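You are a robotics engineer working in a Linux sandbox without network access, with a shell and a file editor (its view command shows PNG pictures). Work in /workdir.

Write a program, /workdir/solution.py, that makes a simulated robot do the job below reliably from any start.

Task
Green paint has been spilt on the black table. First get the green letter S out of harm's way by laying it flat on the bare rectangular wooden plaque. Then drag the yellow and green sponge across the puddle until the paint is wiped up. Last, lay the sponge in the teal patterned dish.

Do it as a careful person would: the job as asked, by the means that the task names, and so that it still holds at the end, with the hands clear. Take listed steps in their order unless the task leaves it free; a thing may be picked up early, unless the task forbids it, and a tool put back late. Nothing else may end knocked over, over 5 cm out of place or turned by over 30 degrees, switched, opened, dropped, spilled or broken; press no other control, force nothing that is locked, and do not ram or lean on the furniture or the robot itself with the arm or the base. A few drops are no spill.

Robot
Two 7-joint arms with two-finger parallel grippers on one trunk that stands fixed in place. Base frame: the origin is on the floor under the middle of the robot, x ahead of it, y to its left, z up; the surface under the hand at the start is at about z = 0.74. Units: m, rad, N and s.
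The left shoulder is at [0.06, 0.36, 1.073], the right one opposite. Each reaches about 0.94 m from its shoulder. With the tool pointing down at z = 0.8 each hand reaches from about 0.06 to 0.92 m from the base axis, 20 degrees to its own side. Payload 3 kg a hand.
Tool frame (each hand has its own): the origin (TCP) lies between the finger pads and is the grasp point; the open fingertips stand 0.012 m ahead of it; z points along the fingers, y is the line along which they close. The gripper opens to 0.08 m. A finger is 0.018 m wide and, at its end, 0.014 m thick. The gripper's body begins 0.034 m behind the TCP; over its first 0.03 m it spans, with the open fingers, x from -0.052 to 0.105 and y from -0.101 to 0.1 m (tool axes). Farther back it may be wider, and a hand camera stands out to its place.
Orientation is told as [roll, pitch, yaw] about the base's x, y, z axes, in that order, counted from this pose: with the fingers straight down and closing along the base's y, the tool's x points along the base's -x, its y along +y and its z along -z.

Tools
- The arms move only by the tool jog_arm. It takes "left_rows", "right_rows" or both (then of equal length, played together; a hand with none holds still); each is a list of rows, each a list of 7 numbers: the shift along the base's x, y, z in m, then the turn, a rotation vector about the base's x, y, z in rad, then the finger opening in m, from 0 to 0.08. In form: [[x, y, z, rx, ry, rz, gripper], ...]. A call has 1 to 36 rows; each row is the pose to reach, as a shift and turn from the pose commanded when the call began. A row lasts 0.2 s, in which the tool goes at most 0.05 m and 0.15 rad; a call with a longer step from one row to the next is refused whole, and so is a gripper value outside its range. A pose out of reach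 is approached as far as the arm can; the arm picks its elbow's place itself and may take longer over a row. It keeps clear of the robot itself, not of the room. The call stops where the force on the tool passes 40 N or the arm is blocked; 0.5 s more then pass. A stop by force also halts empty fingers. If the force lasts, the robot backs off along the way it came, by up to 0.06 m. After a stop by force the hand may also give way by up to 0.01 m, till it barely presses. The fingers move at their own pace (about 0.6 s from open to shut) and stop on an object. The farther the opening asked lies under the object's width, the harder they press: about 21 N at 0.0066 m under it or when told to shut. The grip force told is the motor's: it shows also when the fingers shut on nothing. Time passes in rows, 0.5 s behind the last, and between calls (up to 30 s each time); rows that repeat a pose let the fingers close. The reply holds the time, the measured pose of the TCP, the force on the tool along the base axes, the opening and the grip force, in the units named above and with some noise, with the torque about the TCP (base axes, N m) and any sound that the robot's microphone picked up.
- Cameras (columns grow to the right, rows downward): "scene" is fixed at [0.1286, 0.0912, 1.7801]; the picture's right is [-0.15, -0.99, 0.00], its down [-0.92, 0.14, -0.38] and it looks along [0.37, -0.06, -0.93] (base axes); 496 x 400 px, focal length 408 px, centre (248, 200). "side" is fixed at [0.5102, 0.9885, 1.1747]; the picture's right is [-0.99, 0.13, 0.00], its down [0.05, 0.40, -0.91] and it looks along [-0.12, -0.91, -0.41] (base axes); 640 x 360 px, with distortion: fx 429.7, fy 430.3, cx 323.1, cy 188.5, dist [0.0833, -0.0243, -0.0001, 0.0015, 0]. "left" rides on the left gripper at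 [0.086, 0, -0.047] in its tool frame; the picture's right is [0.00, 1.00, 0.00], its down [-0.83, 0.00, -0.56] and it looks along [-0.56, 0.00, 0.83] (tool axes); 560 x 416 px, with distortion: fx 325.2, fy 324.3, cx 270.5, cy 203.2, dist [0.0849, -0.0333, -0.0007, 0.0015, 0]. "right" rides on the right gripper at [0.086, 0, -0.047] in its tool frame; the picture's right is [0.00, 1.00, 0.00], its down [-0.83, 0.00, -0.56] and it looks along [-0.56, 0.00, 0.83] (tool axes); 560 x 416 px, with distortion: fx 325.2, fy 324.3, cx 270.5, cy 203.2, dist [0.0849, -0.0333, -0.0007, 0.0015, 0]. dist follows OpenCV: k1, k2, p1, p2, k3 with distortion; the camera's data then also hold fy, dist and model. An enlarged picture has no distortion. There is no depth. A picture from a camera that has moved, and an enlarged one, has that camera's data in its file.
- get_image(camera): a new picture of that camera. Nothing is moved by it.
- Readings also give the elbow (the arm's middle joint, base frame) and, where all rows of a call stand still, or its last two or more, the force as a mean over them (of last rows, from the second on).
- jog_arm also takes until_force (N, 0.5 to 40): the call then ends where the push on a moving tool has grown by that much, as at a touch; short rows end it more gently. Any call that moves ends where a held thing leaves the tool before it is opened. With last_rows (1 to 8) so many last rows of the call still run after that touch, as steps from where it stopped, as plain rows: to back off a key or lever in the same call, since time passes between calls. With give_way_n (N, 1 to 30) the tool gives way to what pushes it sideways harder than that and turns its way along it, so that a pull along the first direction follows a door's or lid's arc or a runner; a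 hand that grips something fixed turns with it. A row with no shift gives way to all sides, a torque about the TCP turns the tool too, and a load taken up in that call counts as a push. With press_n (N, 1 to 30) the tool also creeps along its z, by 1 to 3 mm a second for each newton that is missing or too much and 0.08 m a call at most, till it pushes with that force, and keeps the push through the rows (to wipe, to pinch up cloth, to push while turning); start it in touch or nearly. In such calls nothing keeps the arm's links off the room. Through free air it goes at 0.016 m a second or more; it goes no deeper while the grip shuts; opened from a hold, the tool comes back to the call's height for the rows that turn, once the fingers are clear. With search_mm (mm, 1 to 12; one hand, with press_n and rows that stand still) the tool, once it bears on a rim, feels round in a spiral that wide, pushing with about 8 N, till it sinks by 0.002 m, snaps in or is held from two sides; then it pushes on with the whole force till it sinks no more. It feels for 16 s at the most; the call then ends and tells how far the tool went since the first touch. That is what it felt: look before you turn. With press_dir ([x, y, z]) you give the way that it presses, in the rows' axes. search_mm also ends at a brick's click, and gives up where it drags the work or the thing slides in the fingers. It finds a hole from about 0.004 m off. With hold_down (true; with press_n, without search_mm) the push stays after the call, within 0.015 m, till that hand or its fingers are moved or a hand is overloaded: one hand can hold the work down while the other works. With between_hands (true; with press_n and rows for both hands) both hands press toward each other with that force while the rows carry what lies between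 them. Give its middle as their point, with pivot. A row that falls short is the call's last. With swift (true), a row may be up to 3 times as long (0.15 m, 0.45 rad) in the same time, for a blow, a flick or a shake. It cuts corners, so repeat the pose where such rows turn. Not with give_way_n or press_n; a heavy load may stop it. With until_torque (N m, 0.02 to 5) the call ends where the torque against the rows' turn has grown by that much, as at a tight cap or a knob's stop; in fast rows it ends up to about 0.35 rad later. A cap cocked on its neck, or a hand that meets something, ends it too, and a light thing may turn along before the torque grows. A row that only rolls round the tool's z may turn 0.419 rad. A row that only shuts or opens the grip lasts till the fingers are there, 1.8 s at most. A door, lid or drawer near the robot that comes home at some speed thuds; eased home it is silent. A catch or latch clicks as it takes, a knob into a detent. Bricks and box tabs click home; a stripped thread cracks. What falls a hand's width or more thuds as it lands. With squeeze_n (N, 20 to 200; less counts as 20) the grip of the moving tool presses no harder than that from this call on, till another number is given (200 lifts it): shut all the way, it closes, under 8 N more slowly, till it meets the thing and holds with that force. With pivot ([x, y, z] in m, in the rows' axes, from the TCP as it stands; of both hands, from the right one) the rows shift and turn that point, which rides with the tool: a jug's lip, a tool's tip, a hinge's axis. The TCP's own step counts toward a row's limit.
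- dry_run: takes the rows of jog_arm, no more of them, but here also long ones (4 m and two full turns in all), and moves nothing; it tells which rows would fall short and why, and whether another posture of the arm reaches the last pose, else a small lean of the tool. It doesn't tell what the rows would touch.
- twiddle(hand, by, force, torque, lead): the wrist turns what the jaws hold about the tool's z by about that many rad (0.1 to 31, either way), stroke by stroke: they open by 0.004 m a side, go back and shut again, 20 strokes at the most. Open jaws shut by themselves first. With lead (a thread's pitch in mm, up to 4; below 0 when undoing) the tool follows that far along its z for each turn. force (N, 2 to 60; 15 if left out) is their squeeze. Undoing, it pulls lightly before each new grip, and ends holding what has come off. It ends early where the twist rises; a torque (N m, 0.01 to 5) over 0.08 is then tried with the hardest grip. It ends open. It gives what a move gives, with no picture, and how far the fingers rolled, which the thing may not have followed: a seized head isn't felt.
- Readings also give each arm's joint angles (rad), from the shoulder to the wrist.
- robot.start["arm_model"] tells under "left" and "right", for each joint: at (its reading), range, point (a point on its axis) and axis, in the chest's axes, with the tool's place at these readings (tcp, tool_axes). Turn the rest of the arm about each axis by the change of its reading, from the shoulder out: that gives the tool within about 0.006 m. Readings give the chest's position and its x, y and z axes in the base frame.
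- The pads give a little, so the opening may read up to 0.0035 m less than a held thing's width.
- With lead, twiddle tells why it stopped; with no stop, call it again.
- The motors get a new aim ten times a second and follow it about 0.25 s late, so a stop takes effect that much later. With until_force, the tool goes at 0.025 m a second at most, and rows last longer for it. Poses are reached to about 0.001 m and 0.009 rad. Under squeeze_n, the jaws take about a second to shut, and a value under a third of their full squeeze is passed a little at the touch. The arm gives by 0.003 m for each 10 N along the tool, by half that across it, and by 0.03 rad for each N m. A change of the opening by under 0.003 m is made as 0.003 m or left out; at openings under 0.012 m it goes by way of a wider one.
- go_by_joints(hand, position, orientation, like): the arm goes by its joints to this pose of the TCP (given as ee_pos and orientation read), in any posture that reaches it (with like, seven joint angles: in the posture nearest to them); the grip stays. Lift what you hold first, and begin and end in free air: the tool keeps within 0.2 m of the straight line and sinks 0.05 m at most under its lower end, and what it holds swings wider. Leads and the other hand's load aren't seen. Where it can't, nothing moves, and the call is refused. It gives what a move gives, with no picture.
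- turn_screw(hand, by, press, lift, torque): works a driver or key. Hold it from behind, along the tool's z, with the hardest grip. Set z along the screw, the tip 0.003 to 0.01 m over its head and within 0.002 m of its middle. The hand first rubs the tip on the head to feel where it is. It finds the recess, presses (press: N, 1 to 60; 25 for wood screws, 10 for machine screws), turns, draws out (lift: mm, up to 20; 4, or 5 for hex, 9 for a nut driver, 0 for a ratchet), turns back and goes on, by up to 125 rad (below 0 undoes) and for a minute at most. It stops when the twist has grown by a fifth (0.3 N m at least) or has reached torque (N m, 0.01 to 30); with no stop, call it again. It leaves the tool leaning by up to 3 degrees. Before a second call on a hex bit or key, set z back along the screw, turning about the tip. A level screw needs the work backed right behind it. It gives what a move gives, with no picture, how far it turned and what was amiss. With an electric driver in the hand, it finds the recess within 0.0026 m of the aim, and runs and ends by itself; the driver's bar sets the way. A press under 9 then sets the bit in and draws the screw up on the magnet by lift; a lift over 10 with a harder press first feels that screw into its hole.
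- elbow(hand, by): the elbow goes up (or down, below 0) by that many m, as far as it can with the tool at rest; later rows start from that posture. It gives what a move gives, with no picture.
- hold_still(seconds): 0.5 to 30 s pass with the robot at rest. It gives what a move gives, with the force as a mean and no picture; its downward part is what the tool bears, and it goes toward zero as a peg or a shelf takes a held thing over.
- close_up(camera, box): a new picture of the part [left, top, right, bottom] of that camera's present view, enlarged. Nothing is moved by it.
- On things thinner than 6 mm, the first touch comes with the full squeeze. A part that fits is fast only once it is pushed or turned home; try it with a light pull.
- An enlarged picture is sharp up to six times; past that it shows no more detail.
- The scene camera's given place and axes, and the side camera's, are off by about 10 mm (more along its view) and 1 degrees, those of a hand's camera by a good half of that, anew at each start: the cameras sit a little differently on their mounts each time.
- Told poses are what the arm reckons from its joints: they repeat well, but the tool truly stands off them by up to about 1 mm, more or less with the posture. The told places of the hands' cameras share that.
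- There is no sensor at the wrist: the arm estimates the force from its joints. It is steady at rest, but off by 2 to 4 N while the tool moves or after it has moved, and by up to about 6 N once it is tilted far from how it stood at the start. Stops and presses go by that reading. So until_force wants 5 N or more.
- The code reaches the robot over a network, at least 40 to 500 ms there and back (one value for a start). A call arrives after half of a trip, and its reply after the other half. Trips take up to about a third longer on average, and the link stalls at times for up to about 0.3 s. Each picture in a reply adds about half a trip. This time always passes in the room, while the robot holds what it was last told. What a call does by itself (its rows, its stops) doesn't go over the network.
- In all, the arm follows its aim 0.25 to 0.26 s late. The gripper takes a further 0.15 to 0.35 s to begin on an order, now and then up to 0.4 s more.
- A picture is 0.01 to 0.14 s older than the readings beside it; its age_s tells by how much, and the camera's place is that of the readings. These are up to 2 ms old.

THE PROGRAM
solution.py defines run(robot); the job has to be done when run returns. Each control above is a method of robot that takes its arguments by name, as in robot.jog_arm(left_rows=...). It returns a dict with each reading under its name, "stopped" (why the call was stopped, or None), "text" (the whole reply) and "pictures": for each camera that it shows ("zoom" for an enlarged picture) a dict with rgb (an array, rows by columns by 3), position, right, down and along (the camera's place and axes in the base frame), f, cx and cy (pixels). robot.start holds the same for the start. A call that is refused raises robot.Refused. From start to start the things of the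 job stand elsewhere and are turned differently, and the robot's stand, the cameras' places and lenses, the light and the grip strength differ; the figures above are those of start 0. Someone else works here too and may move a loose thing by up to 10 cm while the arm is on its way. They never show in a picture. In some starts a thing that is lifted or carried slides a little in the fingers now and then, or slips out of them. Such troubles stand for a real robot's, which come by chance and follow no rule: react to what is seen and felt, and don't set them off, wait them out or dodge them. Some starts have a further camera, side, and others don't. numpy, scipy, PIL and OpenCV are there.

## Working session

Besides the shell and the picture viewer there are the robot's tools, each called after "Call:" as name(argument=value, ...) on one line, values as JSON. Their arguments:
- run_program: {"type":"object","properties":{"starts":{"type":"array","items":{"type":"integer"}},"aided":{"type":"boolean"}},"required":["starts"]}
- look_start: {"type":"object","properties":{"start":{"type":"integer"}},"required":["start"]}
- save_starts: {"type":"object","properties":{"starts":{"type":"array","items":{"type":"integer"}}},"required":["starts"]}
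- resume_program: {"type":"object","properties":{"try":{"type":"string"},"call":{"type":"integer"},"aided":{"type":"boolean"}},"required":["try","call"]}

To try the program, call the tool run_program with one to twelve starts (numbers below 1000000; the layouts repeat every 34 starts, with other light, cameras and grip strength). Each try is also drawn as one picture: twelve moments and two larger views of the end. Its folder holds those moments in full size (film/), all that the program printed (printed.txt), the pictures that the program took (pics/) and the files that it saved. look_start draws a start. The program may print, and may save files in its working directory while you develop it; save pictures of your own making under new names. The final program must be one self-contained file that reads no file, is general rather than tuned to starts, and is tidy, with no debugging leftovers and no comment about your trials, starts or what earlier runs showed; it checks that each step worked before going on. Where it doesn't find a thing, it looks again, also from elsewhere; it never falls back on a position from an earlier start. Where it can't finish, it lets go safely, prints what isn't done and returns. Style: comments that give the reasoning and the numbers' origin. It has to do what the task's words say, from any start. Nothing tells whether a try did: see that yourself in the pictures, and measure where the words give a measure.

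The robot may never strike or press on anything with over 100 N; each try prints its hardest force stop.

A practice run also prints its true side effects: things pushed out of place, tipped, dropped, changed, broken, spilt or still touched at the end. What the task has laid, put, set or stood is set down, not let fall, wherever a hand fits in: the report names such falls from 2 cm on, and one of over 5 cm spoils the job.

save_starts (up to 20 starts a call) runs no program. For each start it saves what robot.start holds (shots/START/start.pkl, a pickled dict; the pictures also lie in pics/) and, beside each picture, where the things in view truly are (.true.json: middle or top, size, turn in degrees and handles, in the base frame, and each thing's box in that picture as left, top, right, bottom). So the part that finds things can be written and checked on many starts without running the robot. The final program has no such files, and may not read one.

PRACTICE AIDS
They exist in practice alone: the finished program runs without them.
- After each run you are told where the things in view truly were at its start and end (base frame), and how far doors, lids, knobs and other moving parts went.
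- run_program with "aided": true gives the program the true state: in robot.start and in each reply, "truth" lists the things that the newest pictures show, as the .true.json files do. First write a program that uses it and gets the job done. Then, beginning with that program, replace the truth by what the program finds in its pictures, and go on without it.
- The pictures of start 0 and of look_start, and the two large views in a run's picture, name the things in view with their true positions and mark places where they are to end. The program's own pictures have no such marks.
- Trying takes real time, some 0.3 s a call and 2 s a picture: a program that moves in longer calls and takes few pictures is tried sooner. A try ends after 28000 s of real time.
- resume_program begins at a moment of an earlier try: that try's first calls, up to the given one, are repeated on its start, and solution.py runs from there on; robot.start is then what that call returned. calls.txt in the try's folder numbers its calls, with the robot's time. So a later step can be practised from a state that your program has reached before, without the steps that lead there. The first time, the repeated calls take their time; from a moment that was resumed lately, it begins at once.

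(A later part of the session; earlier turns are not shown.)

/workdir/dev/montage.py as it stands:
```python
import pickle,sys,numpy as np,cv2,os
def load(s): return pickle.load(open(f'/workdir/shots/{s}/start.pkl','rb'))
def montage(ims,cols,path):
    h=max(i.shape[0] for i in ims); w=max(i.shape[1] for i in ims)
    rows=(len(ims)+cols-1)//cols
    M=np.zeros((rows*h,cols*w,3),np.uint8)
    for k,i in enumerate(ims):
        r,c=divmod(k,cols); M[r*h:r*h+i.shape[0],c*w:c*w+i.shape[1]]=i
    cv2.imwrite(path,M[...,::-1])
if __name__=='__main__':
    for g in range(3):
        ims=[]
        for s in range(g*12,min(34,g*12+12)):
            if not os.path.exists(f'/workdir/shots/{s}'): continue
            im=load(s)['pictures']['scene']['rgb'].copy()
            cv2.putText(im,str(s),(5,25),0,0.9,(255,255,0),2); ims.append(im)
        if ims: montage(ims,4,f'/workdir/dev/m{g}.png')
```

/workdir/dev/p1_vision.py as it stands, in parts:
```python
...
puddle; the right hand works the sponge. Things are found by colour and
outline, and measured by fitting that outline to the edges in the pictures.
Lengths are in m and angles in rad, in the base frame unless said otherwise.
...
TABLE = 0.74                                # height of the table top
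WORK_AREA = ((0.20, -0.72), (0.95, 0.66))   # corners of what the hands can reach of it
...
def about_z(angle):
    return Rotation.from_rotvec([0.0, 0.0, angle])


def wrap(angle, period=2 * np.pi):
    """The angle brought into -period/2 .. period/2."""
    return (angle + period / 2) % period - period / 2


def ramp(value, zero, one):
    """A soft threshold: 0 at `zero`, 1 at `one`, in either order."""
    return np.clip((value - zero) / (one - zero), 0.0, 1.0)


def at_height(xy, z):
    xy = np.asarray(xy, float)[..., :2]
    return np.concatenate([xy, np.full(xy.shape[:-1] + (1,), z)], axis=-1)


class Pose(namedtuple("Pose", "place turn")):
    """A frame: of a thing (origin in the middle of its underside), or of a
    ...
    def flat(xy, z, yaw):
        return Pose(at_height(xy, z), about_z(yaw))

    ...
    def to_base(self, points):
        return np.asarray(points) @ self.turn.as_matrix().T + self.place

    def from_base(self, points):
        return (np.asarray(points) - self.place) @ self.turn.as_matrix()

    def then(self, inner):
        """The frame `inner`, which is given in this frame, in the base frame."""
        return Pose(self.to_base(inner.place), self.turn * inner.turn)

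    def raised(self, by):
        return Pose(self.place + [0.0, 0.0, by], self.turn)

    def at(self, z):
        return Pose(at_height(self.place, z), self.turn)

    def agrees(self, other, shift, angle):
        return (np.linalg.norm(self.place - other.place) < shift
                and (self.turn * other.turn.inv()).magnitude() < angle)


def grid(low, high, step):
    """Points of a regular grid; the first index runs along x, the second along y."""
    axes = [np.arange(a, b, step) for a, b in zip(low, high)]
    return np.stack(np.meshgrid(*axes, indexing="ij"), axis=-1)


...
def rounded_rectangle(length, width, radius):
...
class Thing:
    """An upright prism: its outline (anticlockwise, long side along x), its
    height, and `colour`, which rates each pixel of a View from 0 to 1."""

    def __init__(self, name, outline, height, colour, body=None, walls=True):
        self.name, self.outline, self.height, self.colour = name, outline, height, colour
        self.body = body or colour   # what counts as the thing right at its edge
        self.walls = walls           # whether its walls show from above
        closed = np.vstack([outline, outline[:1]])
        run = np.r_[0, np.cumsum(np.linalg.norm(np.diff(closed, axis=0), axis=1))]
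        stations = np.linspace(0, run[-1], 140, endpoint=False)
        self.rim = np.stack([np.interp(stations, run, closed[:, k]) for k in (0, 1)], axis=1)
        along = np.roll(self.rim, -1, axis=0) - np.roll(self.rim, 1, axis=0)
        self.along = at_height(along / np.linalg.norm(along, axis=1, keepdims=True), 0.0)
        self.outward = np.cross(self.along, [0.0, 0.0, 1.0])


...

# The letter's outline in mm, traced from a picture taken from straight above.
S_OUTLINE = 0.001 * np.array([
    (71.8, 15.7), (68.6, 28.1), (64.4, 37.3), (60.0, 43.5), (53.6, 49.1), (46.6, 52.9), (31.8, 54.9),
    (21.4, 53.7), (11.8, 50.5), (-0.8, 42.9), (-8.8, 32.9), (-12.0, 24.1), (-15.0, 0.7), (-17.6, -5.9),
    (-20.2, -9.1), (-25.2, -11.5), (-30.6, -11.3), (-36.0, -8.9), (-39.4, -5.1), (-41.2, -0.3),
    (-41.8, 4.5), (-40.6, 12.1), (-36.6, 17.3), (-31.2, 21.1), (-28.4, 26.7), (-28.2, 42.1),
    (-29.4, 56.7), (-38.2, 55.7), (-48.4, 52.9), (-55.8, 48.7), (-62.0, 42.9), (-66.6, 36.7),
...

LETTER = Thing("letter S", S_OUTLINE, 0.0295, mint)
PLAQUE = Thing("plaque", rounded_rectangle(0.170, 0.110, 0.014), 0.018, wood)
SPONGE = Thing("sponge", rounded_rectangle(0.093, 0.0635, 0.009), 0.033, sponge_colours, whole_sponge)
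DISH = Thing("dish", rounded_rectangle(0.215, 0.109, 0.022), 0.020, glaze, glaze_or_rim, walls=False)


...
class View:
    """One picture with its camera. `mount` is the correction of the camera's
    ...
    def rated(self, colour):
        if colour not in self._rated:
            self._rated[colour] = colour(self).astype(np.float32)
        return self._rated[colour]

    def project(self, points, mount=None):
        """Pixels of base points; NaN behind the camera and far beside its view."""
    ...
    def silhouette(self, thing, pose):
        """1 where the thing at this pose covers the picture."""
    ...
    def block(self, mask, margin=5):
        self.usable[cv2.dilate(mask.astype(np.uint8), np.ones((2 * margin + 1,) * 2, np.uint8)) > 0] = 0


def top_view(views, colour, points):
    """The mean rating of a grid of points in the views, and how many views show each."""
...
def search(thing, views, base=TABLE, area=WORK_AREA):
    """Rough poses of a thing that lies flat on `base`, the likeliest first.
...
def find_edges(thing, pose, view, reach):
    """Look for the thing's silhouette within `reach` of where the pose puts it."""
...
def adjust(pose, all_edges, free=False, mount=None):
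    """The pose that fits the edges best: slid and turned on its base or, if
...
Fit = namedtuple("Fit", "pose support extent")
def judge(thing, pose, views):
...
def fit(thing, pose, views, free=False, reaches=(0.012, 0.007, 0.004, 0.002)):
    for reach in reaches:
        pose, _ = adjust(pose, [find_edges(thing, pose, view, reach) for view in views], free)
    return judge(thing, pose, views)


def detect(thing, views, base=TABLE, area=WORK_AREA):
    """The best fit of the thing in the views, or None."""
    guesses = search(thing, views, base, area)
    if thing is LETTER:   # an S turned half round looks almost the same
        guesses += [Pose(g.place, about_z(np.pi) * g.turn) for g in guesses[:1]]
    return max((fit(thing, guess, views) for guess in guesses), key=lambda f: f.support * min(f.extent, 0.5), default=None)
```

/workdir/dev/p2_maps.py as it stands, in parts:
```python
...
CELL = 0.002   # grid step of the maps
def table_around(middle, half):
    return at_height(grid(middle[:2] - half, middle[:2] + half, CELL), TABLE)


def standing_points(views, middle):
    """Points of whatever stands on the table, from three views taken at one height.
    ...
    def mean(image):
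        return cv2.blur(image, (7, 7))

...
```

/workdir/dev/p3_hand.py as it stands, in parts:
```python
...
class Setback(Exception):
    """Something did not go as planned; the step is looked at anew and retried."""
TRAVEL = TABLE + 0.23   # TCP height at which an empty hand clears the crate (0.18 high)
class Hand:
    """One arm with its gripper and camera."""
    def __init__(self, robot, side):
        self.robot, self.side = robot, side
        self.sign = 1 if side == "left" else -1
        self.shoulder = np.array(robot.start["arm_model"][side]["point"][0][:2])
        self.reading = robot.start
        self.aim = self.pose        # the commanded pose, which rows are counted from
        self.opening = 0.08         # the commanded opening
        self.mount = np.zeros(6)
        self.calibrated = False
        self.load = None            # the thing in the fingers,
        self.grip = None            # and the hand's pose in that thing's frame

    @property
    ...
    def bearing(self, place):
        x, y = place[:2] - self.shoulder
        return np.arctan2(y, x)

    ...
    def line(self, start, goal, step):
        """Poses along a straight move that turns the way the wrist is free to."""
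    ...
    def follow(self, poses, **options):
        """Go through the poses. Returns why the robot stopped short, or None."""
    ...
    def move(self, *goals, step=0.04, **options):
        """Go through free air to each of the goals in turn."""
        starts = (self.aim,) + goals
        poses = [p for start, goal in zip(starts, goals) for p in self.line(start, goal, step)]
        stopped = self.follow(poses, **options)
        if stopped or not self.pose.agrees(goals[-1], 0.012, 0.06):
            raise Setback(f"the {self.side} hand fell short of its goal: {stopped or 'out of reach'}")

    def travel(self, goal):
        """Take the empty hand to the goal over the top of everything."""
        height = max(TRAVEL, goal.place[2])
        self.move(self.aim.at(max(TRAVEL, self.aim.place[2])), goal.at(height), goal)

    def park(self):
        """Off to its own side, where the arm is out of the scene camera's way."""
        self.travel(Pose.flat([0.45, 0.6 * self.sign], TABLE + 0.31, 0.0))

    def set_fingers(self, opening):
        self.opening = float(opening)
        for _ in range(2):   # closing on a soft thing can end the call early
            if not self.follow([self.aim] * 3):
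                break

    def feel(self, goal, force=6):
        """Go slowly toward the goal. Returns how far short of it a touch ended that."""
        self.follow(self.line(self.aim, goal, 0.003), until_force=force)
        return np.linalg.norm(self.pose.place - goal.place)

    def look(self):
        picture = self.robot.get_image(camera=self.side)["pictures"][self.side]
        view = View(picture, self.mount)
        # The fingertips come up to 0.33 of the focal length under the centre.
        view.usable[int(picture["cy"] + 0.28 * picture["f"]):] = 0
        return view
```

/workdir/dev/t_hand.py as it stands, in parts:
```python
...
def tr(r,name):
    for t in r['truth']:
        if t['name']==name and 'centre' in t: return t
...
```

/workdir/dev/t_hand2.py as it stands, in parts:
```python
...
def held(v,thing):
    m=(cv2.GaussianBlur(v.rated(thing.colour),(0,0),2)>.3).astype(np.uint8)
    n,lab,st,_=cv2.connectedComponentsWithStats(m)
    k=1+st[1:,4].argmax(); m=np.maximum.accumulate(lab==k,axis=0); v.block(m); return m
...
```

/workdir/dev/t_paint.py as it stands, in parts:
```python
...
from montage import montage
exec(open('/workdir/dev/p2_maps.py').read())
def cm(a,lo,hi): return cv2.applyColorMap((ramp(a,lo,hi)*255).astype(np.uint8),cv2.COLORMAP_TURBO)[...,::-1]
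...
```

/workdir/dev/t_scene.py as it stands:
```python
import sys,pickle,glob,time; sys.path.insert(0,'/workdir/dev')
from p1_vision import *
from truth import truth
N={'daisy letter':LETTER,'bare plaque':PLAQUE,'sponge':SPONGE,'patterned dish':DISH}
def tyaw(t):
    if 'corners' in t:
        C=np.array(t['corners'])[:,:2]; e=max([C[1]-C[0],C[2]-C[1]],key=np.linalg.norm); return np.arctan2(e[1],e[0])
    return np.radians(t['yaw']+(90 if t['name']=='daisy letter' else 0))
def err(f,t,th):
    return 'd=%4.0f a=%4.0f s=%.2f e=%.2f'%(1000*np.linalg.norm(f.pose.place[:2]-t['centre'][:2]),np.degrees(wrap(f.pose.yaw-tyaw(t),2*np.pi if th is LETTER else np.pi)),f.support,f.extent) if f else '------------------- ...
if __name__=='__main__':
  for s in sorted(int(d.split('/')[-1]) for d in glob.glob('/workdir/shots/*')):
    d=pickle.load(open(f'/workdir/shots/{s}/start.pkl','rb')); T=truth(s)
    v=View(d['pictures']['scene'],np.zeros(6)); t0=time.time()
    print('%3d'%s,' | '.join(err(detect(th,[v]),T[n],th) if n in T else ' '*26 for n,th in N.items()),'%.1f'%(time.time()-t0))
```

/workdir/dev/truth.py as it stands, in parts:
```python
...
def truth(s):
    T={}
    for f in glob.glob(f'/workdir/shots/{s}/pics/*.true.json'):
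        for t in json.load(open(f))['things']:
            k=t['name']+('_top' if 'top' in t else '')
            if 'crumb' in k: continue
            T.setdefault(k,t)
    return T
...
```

View /workdir/dev/a.png

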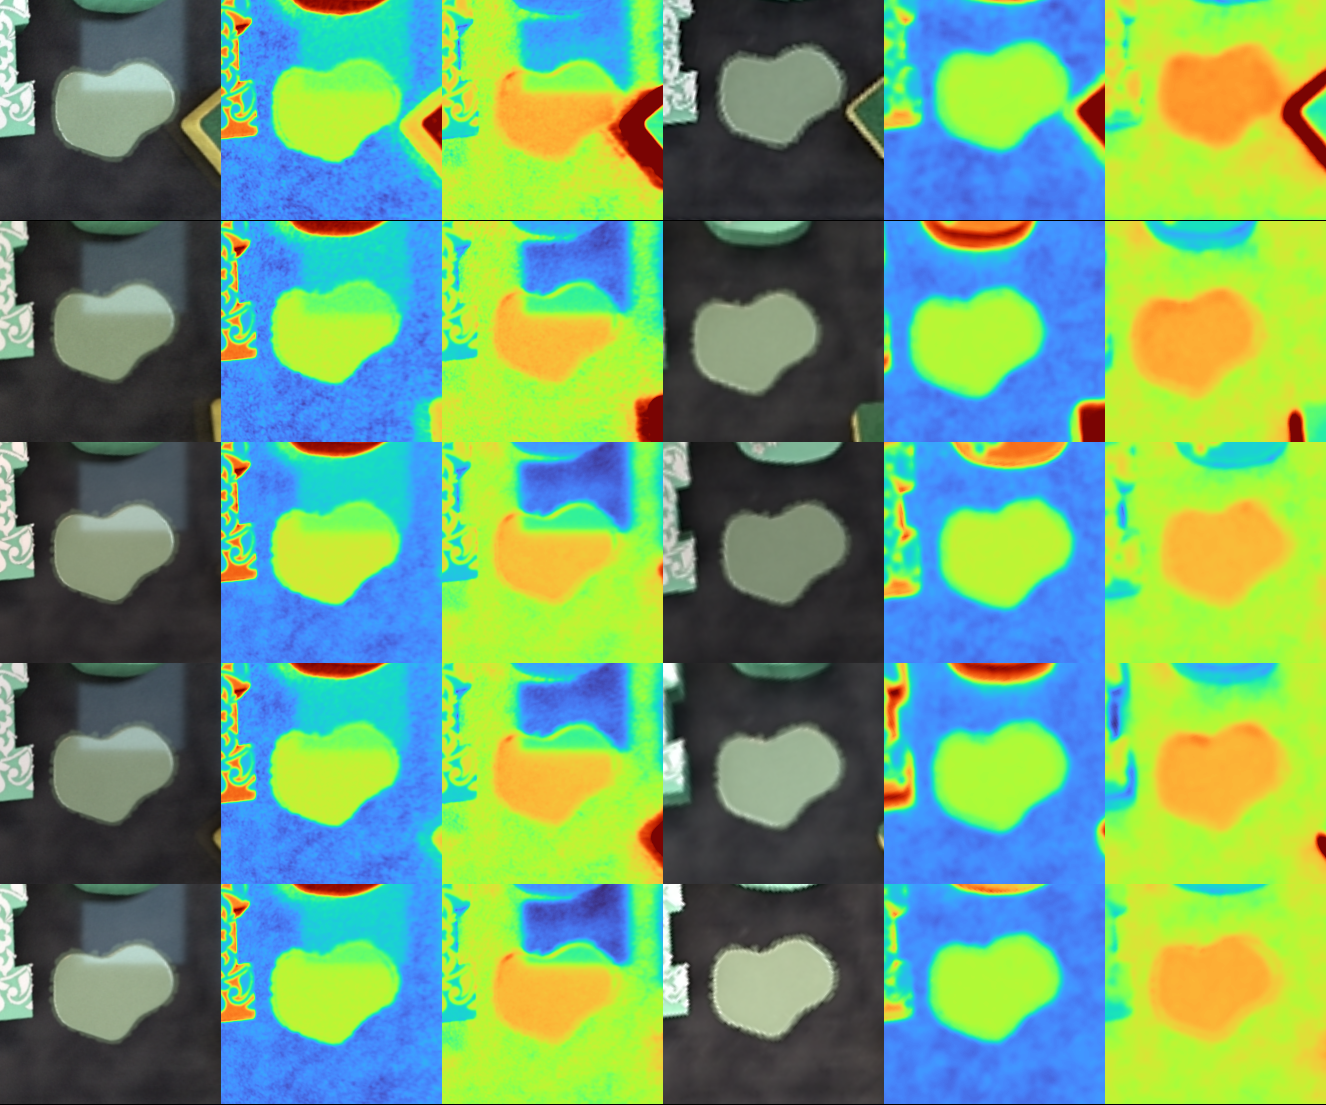

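```bash
cd /workdir/dev && python - <<'EOF'
s=open('p1_vision.py').read()
s=s.replace('''    """An upright prism: its outline (anticlockwise, long side along x), its
    height, and `colour`, which rates each pixel of a View from 0 to 1."""

    def __init__(self, name, outline, height, colour, body=None, walls=True):
        self.name, self.outline, self.height, self.colour = name, outline, height, colour
''','''    """An upright prism: its outline (anticlockwise, long side along x), its
    height, and `colour`, which rates each pixel of a View from 0 to 1."""

    def __init__(self, name, outline, height, colour, body=None, walls=True, perches=()):
        self.name, self.outline, self.height, self.colour = name, outline, height, colour
        self.perches = perches       # heights over the table at which it may come to lie
''')
s=s.replace('''LETTER = Thing("letter S", S_OUTLINE, 0.0295, mint)
PLAQUE = Thing("plaque", rounded_rectangle(0.170, 0.110, 0.014), 0.018, wood)
SPONGE = Thing("sponge", rounded_rectangle(0.093, 0.0635, 0.009), 0.033, sponge_colours, whole_sponge)
DISH = Thing("dish", rounded_rectangle(0.215, 0.109, 0.022), 0.020, glaze, glaze_or_rim, walls=False)
''','''DISH_FLOOR = 0.005   # over the table; the flat of it measures 0.175 x 0.069

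PLAQUE = Thing("plaque", rounded_rectangle(0.170, 0.110, 0.014), 0.018, wood)
DISH = Thing("dish", rounded_rectangle(0.215, 0.109, 0.022), 0.020, glaze, glaze_or_rim, walls=False)
# If they slip, these two may also land on another letter or on the dish's rim.
LETTER = Thing("letter S", S_OUTLINE, 0.0295, mint, perches=(PLAQUE.height, 0.031))
SPONGE = Thing("sponge", rounded_rectangle(0.093, 0.0635, 0.009), 0.033, sponge_colours, whole_sponge,
               perches=(DISH_FLOOR, DISH.height))
''')
s=s.replace('''# The letter's outline in mm''','''def paint(v):
    return (ramp(v.green, 0.05, 0.10) * ramp(v.green, 0.32, 0.24)
            * ramp(v.warm, -0.02, 0.03) * ramp(v.warm, 0.35, 0.25))


# The letter's outline in mm''')
i=s.index('def detect(')
s=s[:i]+'''def merit(found):
    return found.support * min(found.extent, 0.5)


def around(place, half):
    return place[:2] - half, place[:2] + half


def half_turned(pose):
    return Pose(pose.place, pose.turn * about_z(np.pi))


def detect(thing, views, area=WORK_AREA, base=TABLE, free=False):
    """The best fit of the thing in the views, or None."""
    guesses = search(thing, views, base, area)
    if thing is LETTER:   # an S turned half round looks almost the same
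        guesses += [half_turned(guess) for guess in guesses[:1]]
    reaches = (0.016, 0.012, 0.012, 0.007, 0.007, 0.004, 0.002) if free else (0.012, 0.007, 0.004, 0.002)
    return max((fit(thing, guess, views, free, reaches) for guess in guesses), key=merit, default=None)


def detect_anyhow(thing, views, area):
    """As detect, for a thing that may lie on top of something, or aslant."""
    bases = TABLE + np.array((0.0,) + thing.perches)
    found = max(filter(None, (detect(thing, views, area, base) for base in bases)), key=merit, default=None)
    if thing.perches and (found is None or found.support < 0.7):
        aslant = filter(None, (detect(thing, views, area, base, free=True) for base in bases))
        # Three more unknowns always fit a little better, so they have to earn their place.
        found = max(filter(None, [found, *aslant]), key=lambda f: merit(f) - 0.05 * (f.pose.tilt > 1e-6), default=None)
    return found


def calibrate(thing, pose, views):
    """Fit the thing's pose and the camera's mount together. Seen from different
    sides, an error of the mount shifts the thing different ways, which shows it."""
    mount, results = views[0].mount, []
    for guess in (pose, half_turned(pose)):
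        mount[:] = 0
        singles = [fit(thing, guess, [view], reaches=(0.02, 0.012, 0.007, 0.004)).pose for view in views]
        edges = [find_edges(thing, single, view, 0.003) for single, view in zip(singles, views)]
        for reach in (0.004, 0.002, 0.002):
            guess, mount[:] = adjust(guess, edges, mount=mount)
            edges = [find_edges(thing, guess, view, reach) for view in views]
        results.append((judge(thing, guess, views), mount.copy()))
    found, mount[:] = max(results, key=lambda result: result[0].support)
    return found
'''
open('p1_vision.py','w').write(s)

s=open('p2_maps.py').read()
s+='''

# The gripper as boxes that are open at the top, in the hand's frame: middle
# along x, half sizes along x and y, and the underside's height over the TCP.
# They are the bar that the fingers run on, its hub, and the camera's bracket.
BODY = [(0.0, 0.036, 0.102, 0.034), (0.0, 0.055, 0.055, 0.034), (-0.055, 0.055, 0.045, 0.034)]


def gap(points, pose, boxes, sweep=0.0):
    """How far the nearest point is from the boxes at this pose (below 0: inside),
    if they also move by `sweep` each way along their y."""
    local, nearest = pose.from_base(points), 1.0
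    for middle, half_x, half_y, underside in boxes:
        out = np.stack([np.abs(local[:, 0] - middle) - half_x, np.abs(local[:, 1]) - half_y - sweep,
                        underside - local[:, 2]])
        distance = np.linalg.norm(np.maximum(out, 0), axis=0) + np.minimum(out.max(axis=0), 0)
        nearest = distance.min(initial=nearest)
    return nearest


def painted(views, cells):
    """The cells that look like paint in at least two views, or in the only one.
    A lamp's reflection hides paint, and a thing's mimics it, from one side only."""
    votes = sum(top_view([view], paint, cells)[0] > 0.5 for view in views)
    return (votes >= min(2, len(views))).astype(np.uint8)


def puddle_in(views, cells):
    """The points of the largest patch of paint, or None. Its convex hull is
    taken, to fill in what glare hides."""
    patches = cv2.morphologyEx(painted(views, cells), cv2.MORPH_OPEN, np.ones((5, 5), np.uint8))
    outlines = cv2.findContours(patches, cv2.RETR_EXTERNAL, cv2.CHAIN_APPROX_SIMPLE)[0]
    largest = max(outlines, key=cv2.contourArea, default=None)
    if largest is None or cv2.contourArea(largest) * CELL ** 2 < 0.03 ** 2:
        return None
    return cells[cv2.fillConvexPoly(np.zeros_like(patches), cv2.convexHull(largest), 1) > 0]
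'''
open('p2_maps.py','w').write(s)

s=open('p3_hand.py').read()
i=s.index('    def look(self):')
s=s[:i]+'''    def look(self):
        """A picture in which the fingers and the load are marked as blocking the view."""
        picture = self.robot.get_image(camera=self.side)["pictures"][self.side]
        view = View(picture, self.mount)
        rows, columns = np.indices(view.usable.shape)
        # The fingertips are 0.092 from the lens and come up to 0.33 focal lengths under its centre.
        low = rows > picture["cy"] + 0.28 * picture["f"]
        view.usable[low & (np.abs(columns - picture["cx"]) > (self.width / 2 - 0.012) / 0.092 * picture["f"])] = 0
        if self.load:
            coloured = (view.green > 0.12) & (view.warm > -0.3)
            coloured = cv2.morphologyEx(coloured.astype(np.uint8), cv2.MORPH_OPEN, np.ones((11, 11), np.uint8))
            view.block(np.maximum.accumulate(coloured | low, axis=0))
        return view

    def vantage(self, place, height, turn):
        """A pose from which the camera has the place in the middle of its free
        view, 29 degrees off the vertical; `turn` is counted from the arm's bearing."""
        pose = Pose.flat(place, height, self.bearing(place) + turn)
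        back = 0.55 * (height + 0.047 - place[2] - 0.02) - 0.086   # the lens is 0.086 back and 0.047 up
        return Pose(pose.to_base([-back, 0.0, 0.0]), pose.turn)

    def reaches(self, pose):
        """With the tool down the arm ends 0.806 from the shoulder's axis."""
        return np.linalg.norm(pose.place[:2] - self.shoulder) < 0.805 and abs(self.twist(pose)) < 2.5
'''
open('p3_hand.py','w').write(s)
EOF
cat > p4_job.py <<'EOF'


# --------------------------------------------------------------------- job

# How a thing is held. grip: the hand's pose in its frame. wide, shut, loose:
# the openings to go down with, to hold it, and to let it go. draw: the rise
# after which the fingers may open fully. carry: the least TCP height for
# carrying. box: the room that it takes, given as in BODY.
Hold = namedtuple("Hold", "grip wide shut loose draw carry box")

HOLDS = {
    # The letter is wider than the gripper opens, so a finger goes into each of
    # its two bays (3 mm to spare) and they pinch the 0.028 spine between. It is
    # carried just over the things that stand round it, of which a tub is 0.054 high.
    LETTER: Hold(Pose(np.array([-0.003, 0.0, 0.022]), about_z(np.radians(-104))),
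                 0.0355, 0.0, 0.033, 0.035, TABLE + 0.09, (0.0, 0.07, 0.08, -0.022)),
    # The sponge is pinched across its width with about 7 N, which leaves its
    # face flat, and so high that the fingertips stay clear of table and dish.
    # Opened fully inside the dish, the fingers would wedge between its walls.
    SPONGE: Hold(Pose(np.array([0.0, 0.0, 0.026]), about_z(0.0)),
                 0.076, 0.038, 0.056, 0.008, TABLE + 0.06, (0.0, 0.047, 0.034, -0.026)),
}

SWATH = 0.037   # half the width that a stroke is counted on to clean; the sponge's is 0.046


class Job:
    def __init__(self, robot):
        self.robot = robot
        self.left, self.right = Hand(robot, "left"), Hand(robot, "right")
        self.scene = None
        self.known = {}                     # the pose at which each thing was last seen
        self.laid = set()                   # the things that were set down by hand
        self.obstacles = np.empty((0, 3))   # points of what stands on the table
        self.surveyed = None                # the place of the dish when its surroundings were mapped
        self.blocked = []                   # hand poses at which a descent met something
        self.puddle = None                  # the middle of the spill
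        self.to_wipe = None                 # points of paint that the sponge has yet to pass over

    # ---- finding things

    def overview(self):
        for hand in (self.left, self.right):
            hand.park()
        self.scene = View(self.robot.get_image(camera="scene")["pictures"]["scene"], np.zeros(6))
        return [self.scene]

    def look_around(self, hand, pose, step):
        """Views all round, from turning the hand on the spot."""
        views, middle = [], pose.yaw - hand.twist(pose)
        for twist in np.arange(-2.4, 2.41, step) * (1 if hand.twist(pose) < 0 else -1):
            turned = Pose(pose.place, about_z(middle + twist))
            if hand.load:
                self.carry(hand, turned, pose.place[2])
            else:
                hand.travel(turned)
            views.append(hand.look())
        return views

    def outlooks(self, hand):
        """Sets of views to look for something in, the cheapest first."""
        if self.scene:
            yield [self.scene]
        yield self.overview()
        for y in (0.0, 0.35 * hand.sign):
            yield self.look_around(hand, Pose.flat([0.55, y], TABLE + 0.33, 0.0), 1.2)

    def find(self, hand, thing):
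        """Measure the thing's pose with the empty hand, wherever it lies now."""
        def guesses():
            if thing in self.known:
                yield self.known[thing].place
            for views in self.outlooks(hand):
                found = detect(thing, views)
                if found:
                    yield found.pose.place

        for place in guesses():
            found = self.measure(hand, thing, place)
            if found and found.support > 0.6 and found.extent > 0.4:
                hand.calibrated = True
                self.known[thing] = found.pose
                return found.pose
        raise Setback(f"the {thing.name} was not found")

    def measure(self, hand, thing, place):
        """Fit the thing to views from two sides; from three, to calibrate the camera."""
        lowest = TABLE + (0.28 if thing is DISH else 0.16)   # from where it just fills the view
        sides = [(0.10, 0.4), (0.05, -0.5), (0.0, -1.4)] if not hand.calibrated else [(0.08, 0.2), (0.03, -1.2)]
        views = []
        for rise, turn in sides:
            hand.travel(hand.vantage(at_height(place, TABLE), lowest + rise, turn * hand.sign))
            views.append(hand.look())
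            if thing is PLAQUE and LETTER in self.known:
                views[-1].block(views[-1].silhouette(LETTER, self.known[LETTER]), 3)
            found = detect(thing, views[-1:], around(place, 0.25))
            if found is None:
                return None
            place = found.pose.place
        if hand.calibrated:
            return detect_anyhow(thing, views, around(place, 0.14))
        return calibrate(thing, found.pose, views)

    def still_there(self, thing, view):
        """Whether the view shows the thing where it was last seen."""
        found = fit(thing, self.known[thing], [view], reaches=(0.006, 0.003, 0.002))
        return found.support > 0.4 and found.pose.agrees(self.known[thing], 0.005, 0.07)

    def survey(self, hand, centre):
        """Add what stands under and ahead of the hand at this pose to the map."""
        views = []
        for offset in ([0.03, 0.0, 0.0], [-0.03, 0.05, 0.0], [-0.03, -0.05, 0.0]):
            hand.travel(Pose(centre.to_base(offset), centre.turn))
            views.append(hand.look())
            views[-1].block(views[-1].rated(sponge_colours) > 0.5, 6)   # the sponge won't stay
        self.obstacles = np.vstack([self.obstacles, standing_points(views, centre.to_base([0.15, 0.0, 0.0]))])

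    # ---- moving things

    def roomiest(self, hand, poses, costs):
        """Of the hand's poses, the one that best combines room round the gripper
        (15 mm is plenty) with a low cost, which is given in m of room."""
        def worth(option):
            pose, cost = option
            tried = any(pose.agrees(other, 0.015, 0.15) for other in self.blocked)
            return min(gap(self.obstacles, pose, BODY), 0.015) - cost - 0.02 * tried

        options = [(pose, cost) for pose, cost in zip(poses, costs) if hand.reaches(pose)]
        if not options:
            raise Setback(f"the {hand.side} hand does not reach there")
        return max(options, key=worth)[0]

    def pick(self, hand, thing):
        hold, pose = HOLDS[thing], self.known[thing]
        grips = [hold.grip, half_turned(hold.grip)]
        options = [pose.then(grip) for grip in grips]
        choice = self.roomiest(hand, options, [0.001 * abs(hand.twist(option)) for option in options])
        grip = grips[choice is options[1]]
        hand.opening = hold.wide
        # Two looks on the way down: someone may just be moving the thing.
        for rise, go in ((0.06, hand.travel), (0.033, hand.move)):
            go(pose.then(grip.raised(rise)))
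            if not self.still_there(thing, hand.look()):
                raise Setback(f"the {thing.name} has moved")
        goal = pose.then(grip)
        # The force reading drifts, so only a touch that is felt twice counts.
        if hand.feel(goal, 8) > 0.003 and hand.feel(goal, 8) > 0.005:
            self.blocked.append(goal)
            raise Setback(f"the fingers met something on their way round the {thing.name}")
        hand.set_fingers(hold.shut)
        if not hand.holding:
            raise Setback(f"the fingers closed without the {thing.name}")
        hand.load, hand.grip, hand.taken_at = thing, grip, goal
        self.laid.discard(thing)
        hand.move(hand.aim.at(max(hold.carry, goal.place[2] + 0.03)), step=0.015)

    def carry(self, hand, goal, lowest=TABLE):
        """Bring the load over the goal, as low as the map allows: should it
        slip, it then has not far to fall."""
        hold = HOLDS[hand.load]
        path, height = hand.line(hand.aim, goal, 0.02), max(lowest, hold.carry)
        while height < TRAVEL and min(gap(self.obstacles, p.at(height), BODY + [hold.box]) for p in path) < 0.008:
            height += 0.01
        level = max(height, hand.aim.place[2])
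        hand.move(hand.aim.at(level), goal.at(level), goal.at(height), step=0.025)

    def touch_down(self, hand, goal):
        """Lower the load till it bears. It may have slid 0.02 down in the fingers, or 0.01 up."""
        floor = goal.raised(-0.012)
        short = hand.feel(floor)
        if short > 0.016:   # higher than expected, so maybe just drift of the force reading
            short = hand.feel(floor)
        if short > 0.032:
            self.blocked.append(goal)
            raise Setback(f"something is in the way of the {hand.load.name}")
        if short < 0.0015:
            raise Setback(f"there is nothing under the {hand.load.name}")

    @staticmethod
    def release(hand):
        hold, hand.load = HOLDS[hand.load], None
        hand.set_fingers(max(hold.loose, hand.width + 0.005))
        hand.move(hand.aim.raised(hold.draw), step=0.008)
        hand.set_fingers(0.08)
        hand.move(hand.aim.raised(0.04), step=0.015)

    def place_on(self, hand, support):
        """The hand's pose that lays its load along the support. In the dish the
        sponge can lie off the middle and a little askew, to make room for the gripper."""
        if support is PLAQUE:
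            lies = [(Pose.flat([0.0, 0.0], PLAQUE.height, 0.0), 0.0)]
        else:
            lies = [(Pose.flat([x, 0.0], DISH_FLOOR, yaw), 0.1 * abs(x) + 0.025 * abs(yaw))
                    for x in np.linspace(-0.042, 0.042, 13) for yaw in np.linspace(-0.24, 0.24, 7)]
        lies += [(half_turned(lie), cost) for lie, cost in lies]
        poses = [self.known[support].then(lie).then(hand.grip) for lie, _ in lies]
        return self.roomiest(hand, poses, [cost + 0.0005 * abs(hand.twist(pose))
                                           for pose, (_, cost) in zip(poses, lies)])

    def lay(self, hand, support):
        """Lay the load on the support, after seeing that this is still in its place."""
        thing, goal = hand.load, self.place_on(hand, support)
        # The load leaves the camera a mere strip of view. From this far along
        # the hand's x, the strip shows the ends of the support.
        peek = 0.03 if support is PLAQUE else -0.04
        self.carry(hand, Pose(goal.to_base([peek, 0.0, 0.0]), goal.turn))
        there = self.still_there(support, hand.look())
        if there:
            self.carry(hand, goal)
            hand.feel(goal.raised(0.028))
            there = self.still_there(support, hand.look())
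        if not there:
            views = self.look_around(hand, goal.at(TABLE + 0.11), 0.48)
            found = detect(support, views, around(goal.place, 0.3))
            if found and found.support > 0.5:
                self.known[support] = found.pose
            raise Setback(f"the {support.name} has moved")
        self.touch_down(hand, goal)
        self.known[thing] = hand.pose.then(hand.grip.inverse())
        self.release(hand)
        self.laid.add(thing)

    def fetch(self, hand, thing):
        if not hand.load:
            self.find(hand, thing)
            self.pick(hand, thing)

    # ---- wiping

    def paint_views(self, place):
        """The left hand's views of a place from three sides."""
        views = []
        for turn in (0.7, -0.1, -0.9):
            self.left.travel(self.left.vantage(place, TABLE + 0.27, turn))
            views.append(self.left.look())
        return views

    def find_puddle(self):
        """Measure the puddle, and map what stands round it."""
        for views in self.outlooks(self.left):
            rough = puddle_in(views, at_height(grid(*WORK_AREA, CELL), TABLE))
            if rough is None:
                continue
            place = rough.mean(axis=0)
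            points = puddle_in(self.paint_views(place), table_around(place, 0.16))
            if points is not None:
                middle = points.mean(axis=0)
                self.survey(self.left, self.left.vantage(middle, TABLE + 0.32, 0.0))
                # Glints on the wet paint pass for things that stand there.
                self.obstacles = self.obstacles[cKDTree(points[:, :2]).query(self.obstacles[:, :2])[0] > 0.004]
                self.left.park()
                self.puddle, self.to_wipe = middle, points
                return
        raise Setback("the puddle was not found")

    def paint_left(self):
        """Points of the paint that is still on the table."""
        away = self.known[DISH].place - self.puddle
        self.carry(self.right, Pose(self.puddle + 0.25 * away / np.linalg.norm(away), self.right.aim.turn))
        views = self.paint_views(self.puddle)
        self.left.park()
        for view in views:   # the other letters have patterns of much the same green
            standing = np.zeros(view.usable.shape, np.uint8)
            for pixel in np.clip(np.nan_to_num(view.project(self.obstacles), nan=-99), -99, 9999):
                cv2.circle(standing, (int(pixel[0]), int(pixel[1])), 4, 1, -1)
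            view.block(standing, 2)
        cells = table_around(self.puddle, 0.17)
        return cells[(painted(views, cells) > 0) & (np.linalg.norm(cells - self.puddle, axis=-1) < 0.17)]

    def plan_stroke(self, points):
        """The stroke that passes over most of the points and touches nothing:
        its first and last pose and which points it covers, or None.

        It runs along the line that the fingers close on, so that a finger pushes
        the sponge, and if there is room, from dry table to dry table."""
        hand, hold, options = self.right, HOLDS[SPONGE], []
        for yaw in np.radians(np.arange(0, 360, 15)):
            frame = Pose.flat(points.mean(axis=0), TABLE + hold.grip.place[2], yaw)
            across, along = frame.from_base(points)[:, :2].T
            for lane in np.arange(across.min() - SWATH, across.max() + SWATH, 0.005):
                covered = np.abs(across - lane) < SWATH
                if not covered.any():
                    continue
                gain = covered.sum() * (1 - 3 * abs(across[covered].mean() - lane) - np.ptp(along[covered]))
                # The sponge reaches 0.032 ahead of the TCP; a shorter lead is a poorer stroke.
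                for lead, worth in ((0.04, 1.0), (0.02, 0.4), (0.0, 0.2)):
                    ends = [frame.to_base([lane, y, 0.0])
                            for y in (along[covered].min() - lead, along[covered].max() + lead)]
                    options.append((gain * worth - 0.01 * abs(hand.twist(frame)), ends, frame.turn, covered))
        near = self.obstacles[np.linalg.norm(self.obstacles - self.puddle, axis=1) < 0.4]
        for _, ends, turn, covered in sorted(options, key=lambda option: -option[0]):
            # Paint is pushed away from the robot, since the table's edge is on its side.
            first, last = (Pose(end, turn) for end in sorted(ends, key=lambda end: end[0]))
            middle, sweep = Pose(np.mean(ends, axis=0), turn), np.linalg.norm(ends[1] - ends[0]) / 2
            if hand.reaches(first) and hand.reaches(last) and gap(near, middle, BODY + [hold.box], sweep) > 0.004:
                return first, last, covered
        return None

    def stroke(self, first, last):
        """Drag the sponge there and back, pressed down with 6 N, at 0.03 m/s."""
        hand = self.right
        self.carry(hand, first)
        self.touch_down(hand, first)
        back = Pose(first.place + 0.04 * (last.place - first.place) / np.linalg.norm(last.place - first.place), first.turn)
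        for goal in (last, back):
            stopped = hand.follow(hand.line(hand.aim, goal.at(hand.aim.place[2]), 0.006), press_n=6)
            if stopped:
                raise Setback(f"a stroke ended early: {stopped}")
        hand.move(hand.aim.at(HOLDS[SPONGE].carry), step=0.015)

    # ---- the three steps; each does what is due, and tells whether it has seen the result

    def letter_on_plaque(self):
        hand = self.left
        if not hand.load:
            letter, plaque = self.find(hand, LETTER), self.find(hand, PLAQUE)
            x, y, z = plaque.from_base(letter.place)
            if (LETTER in self.laid and letter.tilt < 0.04 and abs(z - PLAQUE.height) < 0.004
                    and np.hypot(x, y) < 0.015 and abs(wrap(letter.yaw - plaque.yaw, np.pi)) < 0.25):
                hand.park()
                return True
            self.pick(hand, LETTER)
        self.lay(hand, PLAQUE)
        return False

    def paint_wiped(self):
        hand = self.right
        if self.puddle is None:
            self.find_puddle()
        if self.surveyed is None:
            self.find_dish()
        self.fetch(hand, SPONGE)
        while len(self.to_wipe):
            plan = self.plan_stroke(self.to_wipe)
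            if plan is None:
                break
            first, last, covered = plan
            self.stroke(first, last)
            self.to_wipe = self.to_wipe[~covered]
        self.to_wipe = self.paint_left()
        print(f"paint left: {len(self.to_wipe) * CELL ** 2 * 1e4:.1f} cm2")
        return len(self.to_wipe) * CELL ** 2 < 0.005 ** 2

    def find_dish(self):
        hand = self.right
        place = self.find(hand, DISH).place
        # From this high the rim of a crate beside the dish is well in view.
        self.survey(hand, Pose.flat(place, TABLE + 0.43, hand.bearing(place)))
        self.surveyed = place

    def sponge_in_dish(self):
        hand = self.right
        if not hand.load:
            dish, sponge = self.find(hand, DISH), self.find(hand, SPONGE)
            x, y, z = dish.from_base(sponge.place)
            if SPONGE in self.laid and abs(x) < 0.055 and abs(y) < 0.015 and z < 0.014 and sponge.tilt < 0.2:
                hand.park()
                return True
            self.pick(hand, SPONGE)
        self.lay(hand, DISH)
        return False

    # ---- keeping at it

    def recover(self, hand):
        """Get the hand clear, straight up, from wherever a setback left it."""
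        if hand.load:
            hand.move(hand.aim.at(max(hand.aim.place[2], HOLDS[hand.load].carry)), step=0.015)
            return
        hand.follow(hand.line(hand.aim, hand.aim.at(max(hand.aim.place[2], TABLE + 0.1)), 0.015))
        hand.set_fingers(0.08)

    def persist(self, step, tries):
        for _ in range(tries):
            try:
                for hand in (self.left, self.right):
                    if hand.aim.place[2] < TABLE + 0.1:
                        self.recover(hand)
                if step():
                    return True
            except (Setback, self.robot.Refused) as setback:
                print(setback)
        return False

    def withdraw(self):
        """Put back whatever is still held, and take the hands out of the way."""
        for hand in (self.left, self.right):
            if hand.load:
                self.carry(hand, hand.taken_at)
                self.touch_down(hand, hand.taken_at)
                self.release(hand)
            hand.park()
        return True


def run(robot):
    job = Job(robot)
    steps = [("the letter S is not on the plaque", job.letter_on_plaque),
             ("the paint is not all wiped up", job.paint_wiped),
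             ("the sponge is not in the dish", job.sponge_in_dish)]
    undone = [failure for failure, step in steps if not job.persist(step, 8)]
    job.persist(job.withdraw, 3)
    print("Not done: " + "; ".join(undone) if undone else "Done.")
EOF
python - <<'EOF'
s=open('/workdir/dev/p1_vision.py').read()
s=s.replace('''    def raised(self, by):''','''    def inverse(self):
        return Pose(self.from_base(np.zeros(3)), self.turn.inv())

    def raised(self, by):''')
open('/workdir/dev/p1_vision.py','w').write(s)
s=open('/workdir/dev/p3_hand.py').read()
s=s.replace('''        self.grip = None            # and the hand's pose in that thing's frame
''','''        self.grip = None            # the hand's pose in that thing's frame,
        self.taken_at = None        # and its pose when it took the thing
''')
open('/workdir/dev/p3_hand.py','w').write(s)
EOF
cat > hook.py <<'EOF'


# ---- development hook: detailed log into a file
import time as _time
_log = open("dev_log.txt", "w")
def _p(*a):
    print(*a, file=_log, flush=True)
def _fmt(x):
    if isinstance(x, Pose):
        return "P(%.4f %.4f %.4f y%.1f t%.1f)" % (*x.place, np.degrees(x.yaw), np.degrees(x.tilt))
    if isinstance(x, Fit):
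        return "Fit(%s s%.2f e%.2f)" % (_fmt(x.pose), x.support, x.extent)
    if isinstance(x, Thing): return x.name
    if isinstance(x, Hand): return x.side
    if isinstance(x, np.ndarray): return str(np.round(x, 4)) if x.size < 7 else "arr%s" % (x.shape,)
    if isinstance(x, (tuple, list)): return "[" + ", ".join(map(_fmt, x)) + "]" if len(x) < 5 else "list%d" % len(x)
    if isinstance(x, (float, np.floating)): return "%.4f" % x
    if isinstance(x, (View, Job)): return "."
    return str(x)
def _trace(cls, name):
    f = cls.__dict__[name]
    static = isinstance(f, staticmethod)
    f = f.__func__ if static else f
    def g(*a, **k):
        try:
            r = f(*a, **k)
        except Setback as e:
            _p("  ", name, *map(_fmt, a), "RAISED", e); raise
        _p("  ", name, *map(_fmt, a), "->", _fmt(r)); return r
    setattr(cls, name, staticmethod(g) if static else g)
for _n in ("measure", "pick", "roomiest", "touch_down", "release", "plan_stroke", "paint_left", "find_puddle", "lay"):
    _trace(Job, _n)
_trace(Hand, "feel")
_still = Job.still_there
def _still2(self, thing, view):
    r = _still(self, thing, view)
    _p("   still_there", thing.name, r, _fmt(fit(thing, self.known[thing], [view], reaches=(0.006, 0.003, 0.002))))
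    return r
Job.still_there = _still2
class _Spy:
    def __init__(s, r):
        s.r = r; s.start = r.start; s.Refused = r.Refused; s.n = 0; s.T = {}
    def jog_arm(s, **k):
        s.n += 1; r = s.r.jog_arm(**k); h = "left" if "left_rows" in k else "right"
        _p(s.n, "t%.1f" % r["t"], h, len(k[h + "_rows"]), {a: b for a, b in k.items() if "rows" not in a} or "", r[h + "_ee_pos"], r[h + "_orientation"],
           "F", r[h + "_wrist_force"], r[h + "_gripper_width"], r[h + "_gripper_force"], (r["stopped"] or "")[:90])
        return r
    def get_image(s, **k):
        s.n += 1; r = s.r.get_image(**k); _p(s.n, "picture", k["camera"])
        for t in r.get("truth", []):
            if "centre" in t and t["name"] in ("daisy letter", "bare plaque", "sponge", "patterned dish"):
                v = (t["centre"], t.get("yaw"), t.get("tilt"))
                if s.T.get(t["name"]) != v: _p("      TRUTH", t["name"], *v)
                s.T[t["name"]] = v
        return r
_run = run
def run(robot):
    import pickle
    jobs = []
    init = Job.__init__
    def init2(self, r): init(self, r); jobs.append(self)
    Job.__init__ = init2
    try:
        _run(_Spy(robot))
    finally:
        j = jobs[0]
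        pickle.dump(dict(obstacles=j.obstacles, left=j.left.mount, right=j.right.mount, puddle=j.puddle), open("state.pkl", "wb"))
        _p("mounts", np.round(j.left.mount * 1000, 1), np.round(j.right.mount * 1000, 1), "cpu", _time.process_time())
EOF
cat > build.sh <<'EOF'
#!/bin/bash
# build.sh [dev]: assemble solution.py, with the logging hook if asked
cd /workdir/dev
cat p1_vision.py p2_maps.py p3_hand.py p4_job.py > prog.py
cp prog.py ../solution.py
[ "$1" = dev ] && cat hook.py >> ../solution.py
python -m py_compile ../solution.py && rm -rf ../__pycache__ && wc -l prog.py
EOF
chmod +x build.sh && ./build.sh dev
cat > t_held.py <<'EOF'
import sys,pickle; sys.path.insert(0,'/workdir/dev')
from prog import *
from t_scene import tyaw
from t_hand import tr
from montage import montage
class R:
    def __init__(s,r): s.r=r; s.start=pickle.load(open('/workdir/shots/0/start.pkl','rb'))
    def get_image(s,camera): return s.r
ims=[]
for s in range(1,13):
    L=pickle.load(open(f'/workdir/runs/006_start{s}/log.pkl','rb'))
    Rr=[r for r in L if 'right' in r['pictures']]; out=[]
    for r,side,th,ld,name in ((L[8],'left',PLAQUE,LETTER,'bare plaque'),(L[9],'left',PLAQUE,LETTER,'bare plaque'),(Rr[8],'right',DISH,SPONGE,'patterned dish')):
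        h=Hand(R(r),side); h.load=ld; h.reading=r['state']; v=h.look(); t=tr(r,name)
        if t is None: out.append('none'); continue
        f=fit(th,Pose.flat(t['centre'],TABLE,tyaw(t)),[v]); out.append('s%.2f e%.2f'%(f.support,f.extent))
        ims.append(cv2.resize((v.picture['rgb']*(.35+.65*v.usable[...,None])).astype(np.uint8),(280,208)))
    print(s,out)
montage(ims,6,'/workdir/dev/a.png')
for s in range(34):
    d=pickle.load(open(f'/workdir/shots/{s}/start.pkl','rb'))
    from truth import truth
    p=puddle_in([View(d['pictures']['scene'],np.zeros(6))],at_height(grid(*WORK_AREA,CELL),TABLE))
    print(None if p is None else (np.round(p.mean(0)[:2]-truth(s)['stencilled serif letter']['centre'][:2],3).tolist(),len(p)),end=' ')
EOF
python t_held.py
```

```text
1053 prog.py
1 ['s0.48 e0.29', 's0.79 e0.26', 's0.25 e0.04']
2 ['s0.30 e0.21', 's0.78 e0.22', 's0.18 e0.04']
3 ['s0.86 e0.21', 's1.00 e0.11', 's0.00 e0.00']
4 ['s0.79 e0.27', 's0.85 e0.20', 's0.50 e0.09']
5 ['s0.79 e0.27', 's0.72 e0.24', 's0.50 e0.12']
6 ['s0.84 e0.27', 's0.86 e0.17', 's0.52 e0.09']
7 ['s0.83 e0.27', 's0.90 e0.19', 's0.79 e0.16']
8 ['s0.83 e0.31', 's0.90 e0.19', 's0.25 e0.05']
9 ['s0.86 e0.22', 's1.00 e0.16', 's1.00 e0.24']
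10 ['s0.90 e0.19', 's1.00 e0.13', 's0.30 e0.06']
11 ['s0.60 e0.20', 's0.87 e0.19', 's0.47 e0.10']
12 ['s0.00 e0.00', 's0.23 e0.07', 's0.50 e0.12']
([-0.045, -0.111], 2757) ([0.261, -0.701], 7526) ([-0.045, -0.152], 1624) ([-0.053, -0.105], 2855) ([-0.034, -0.126], 2696) ([-0.033, -0.13], 2685) ([-0.054, -0.124], 2720) ([-0.044, -0.121], 2682) ([0.24, -0.648], 13807) ([-0.044, -0.116], 2834) ([-0.04, -0.128], 2753) ([-0.033, -0.144], 2715) ([-0.047, -0.141], 2792) ([-0.025, -0.127], 2498) ([-0.034, -0.136], 2803) ([-0.065, -0.142], 2450) ([-0.015, -0.133], 2653) ([0.342, -0.602], 5679) ([-0.04, -0.13], 2763) ([-0.045, -0.129], 2844) ([0.257, -0.735], 8774) ([0.309, -0.662], 4848) ([-0.029, -0.138], 2168) ([-0.047, -0.115], 2774) ([-0.023, -0.143], 2920) ([-0.05, -0.141], 2812) ([-0.035, -0.15], 2590) ([-0.041, -0.121], 2772) ([0.002, -0.153], 2061) ([0.216, -0.705], 5809) ([0.26, -0.679], 9712) ([-0.051, -0.123], 2797) ([-0.012, -0.141], 2811) ([-0.013, -0.123], 2393) 
```

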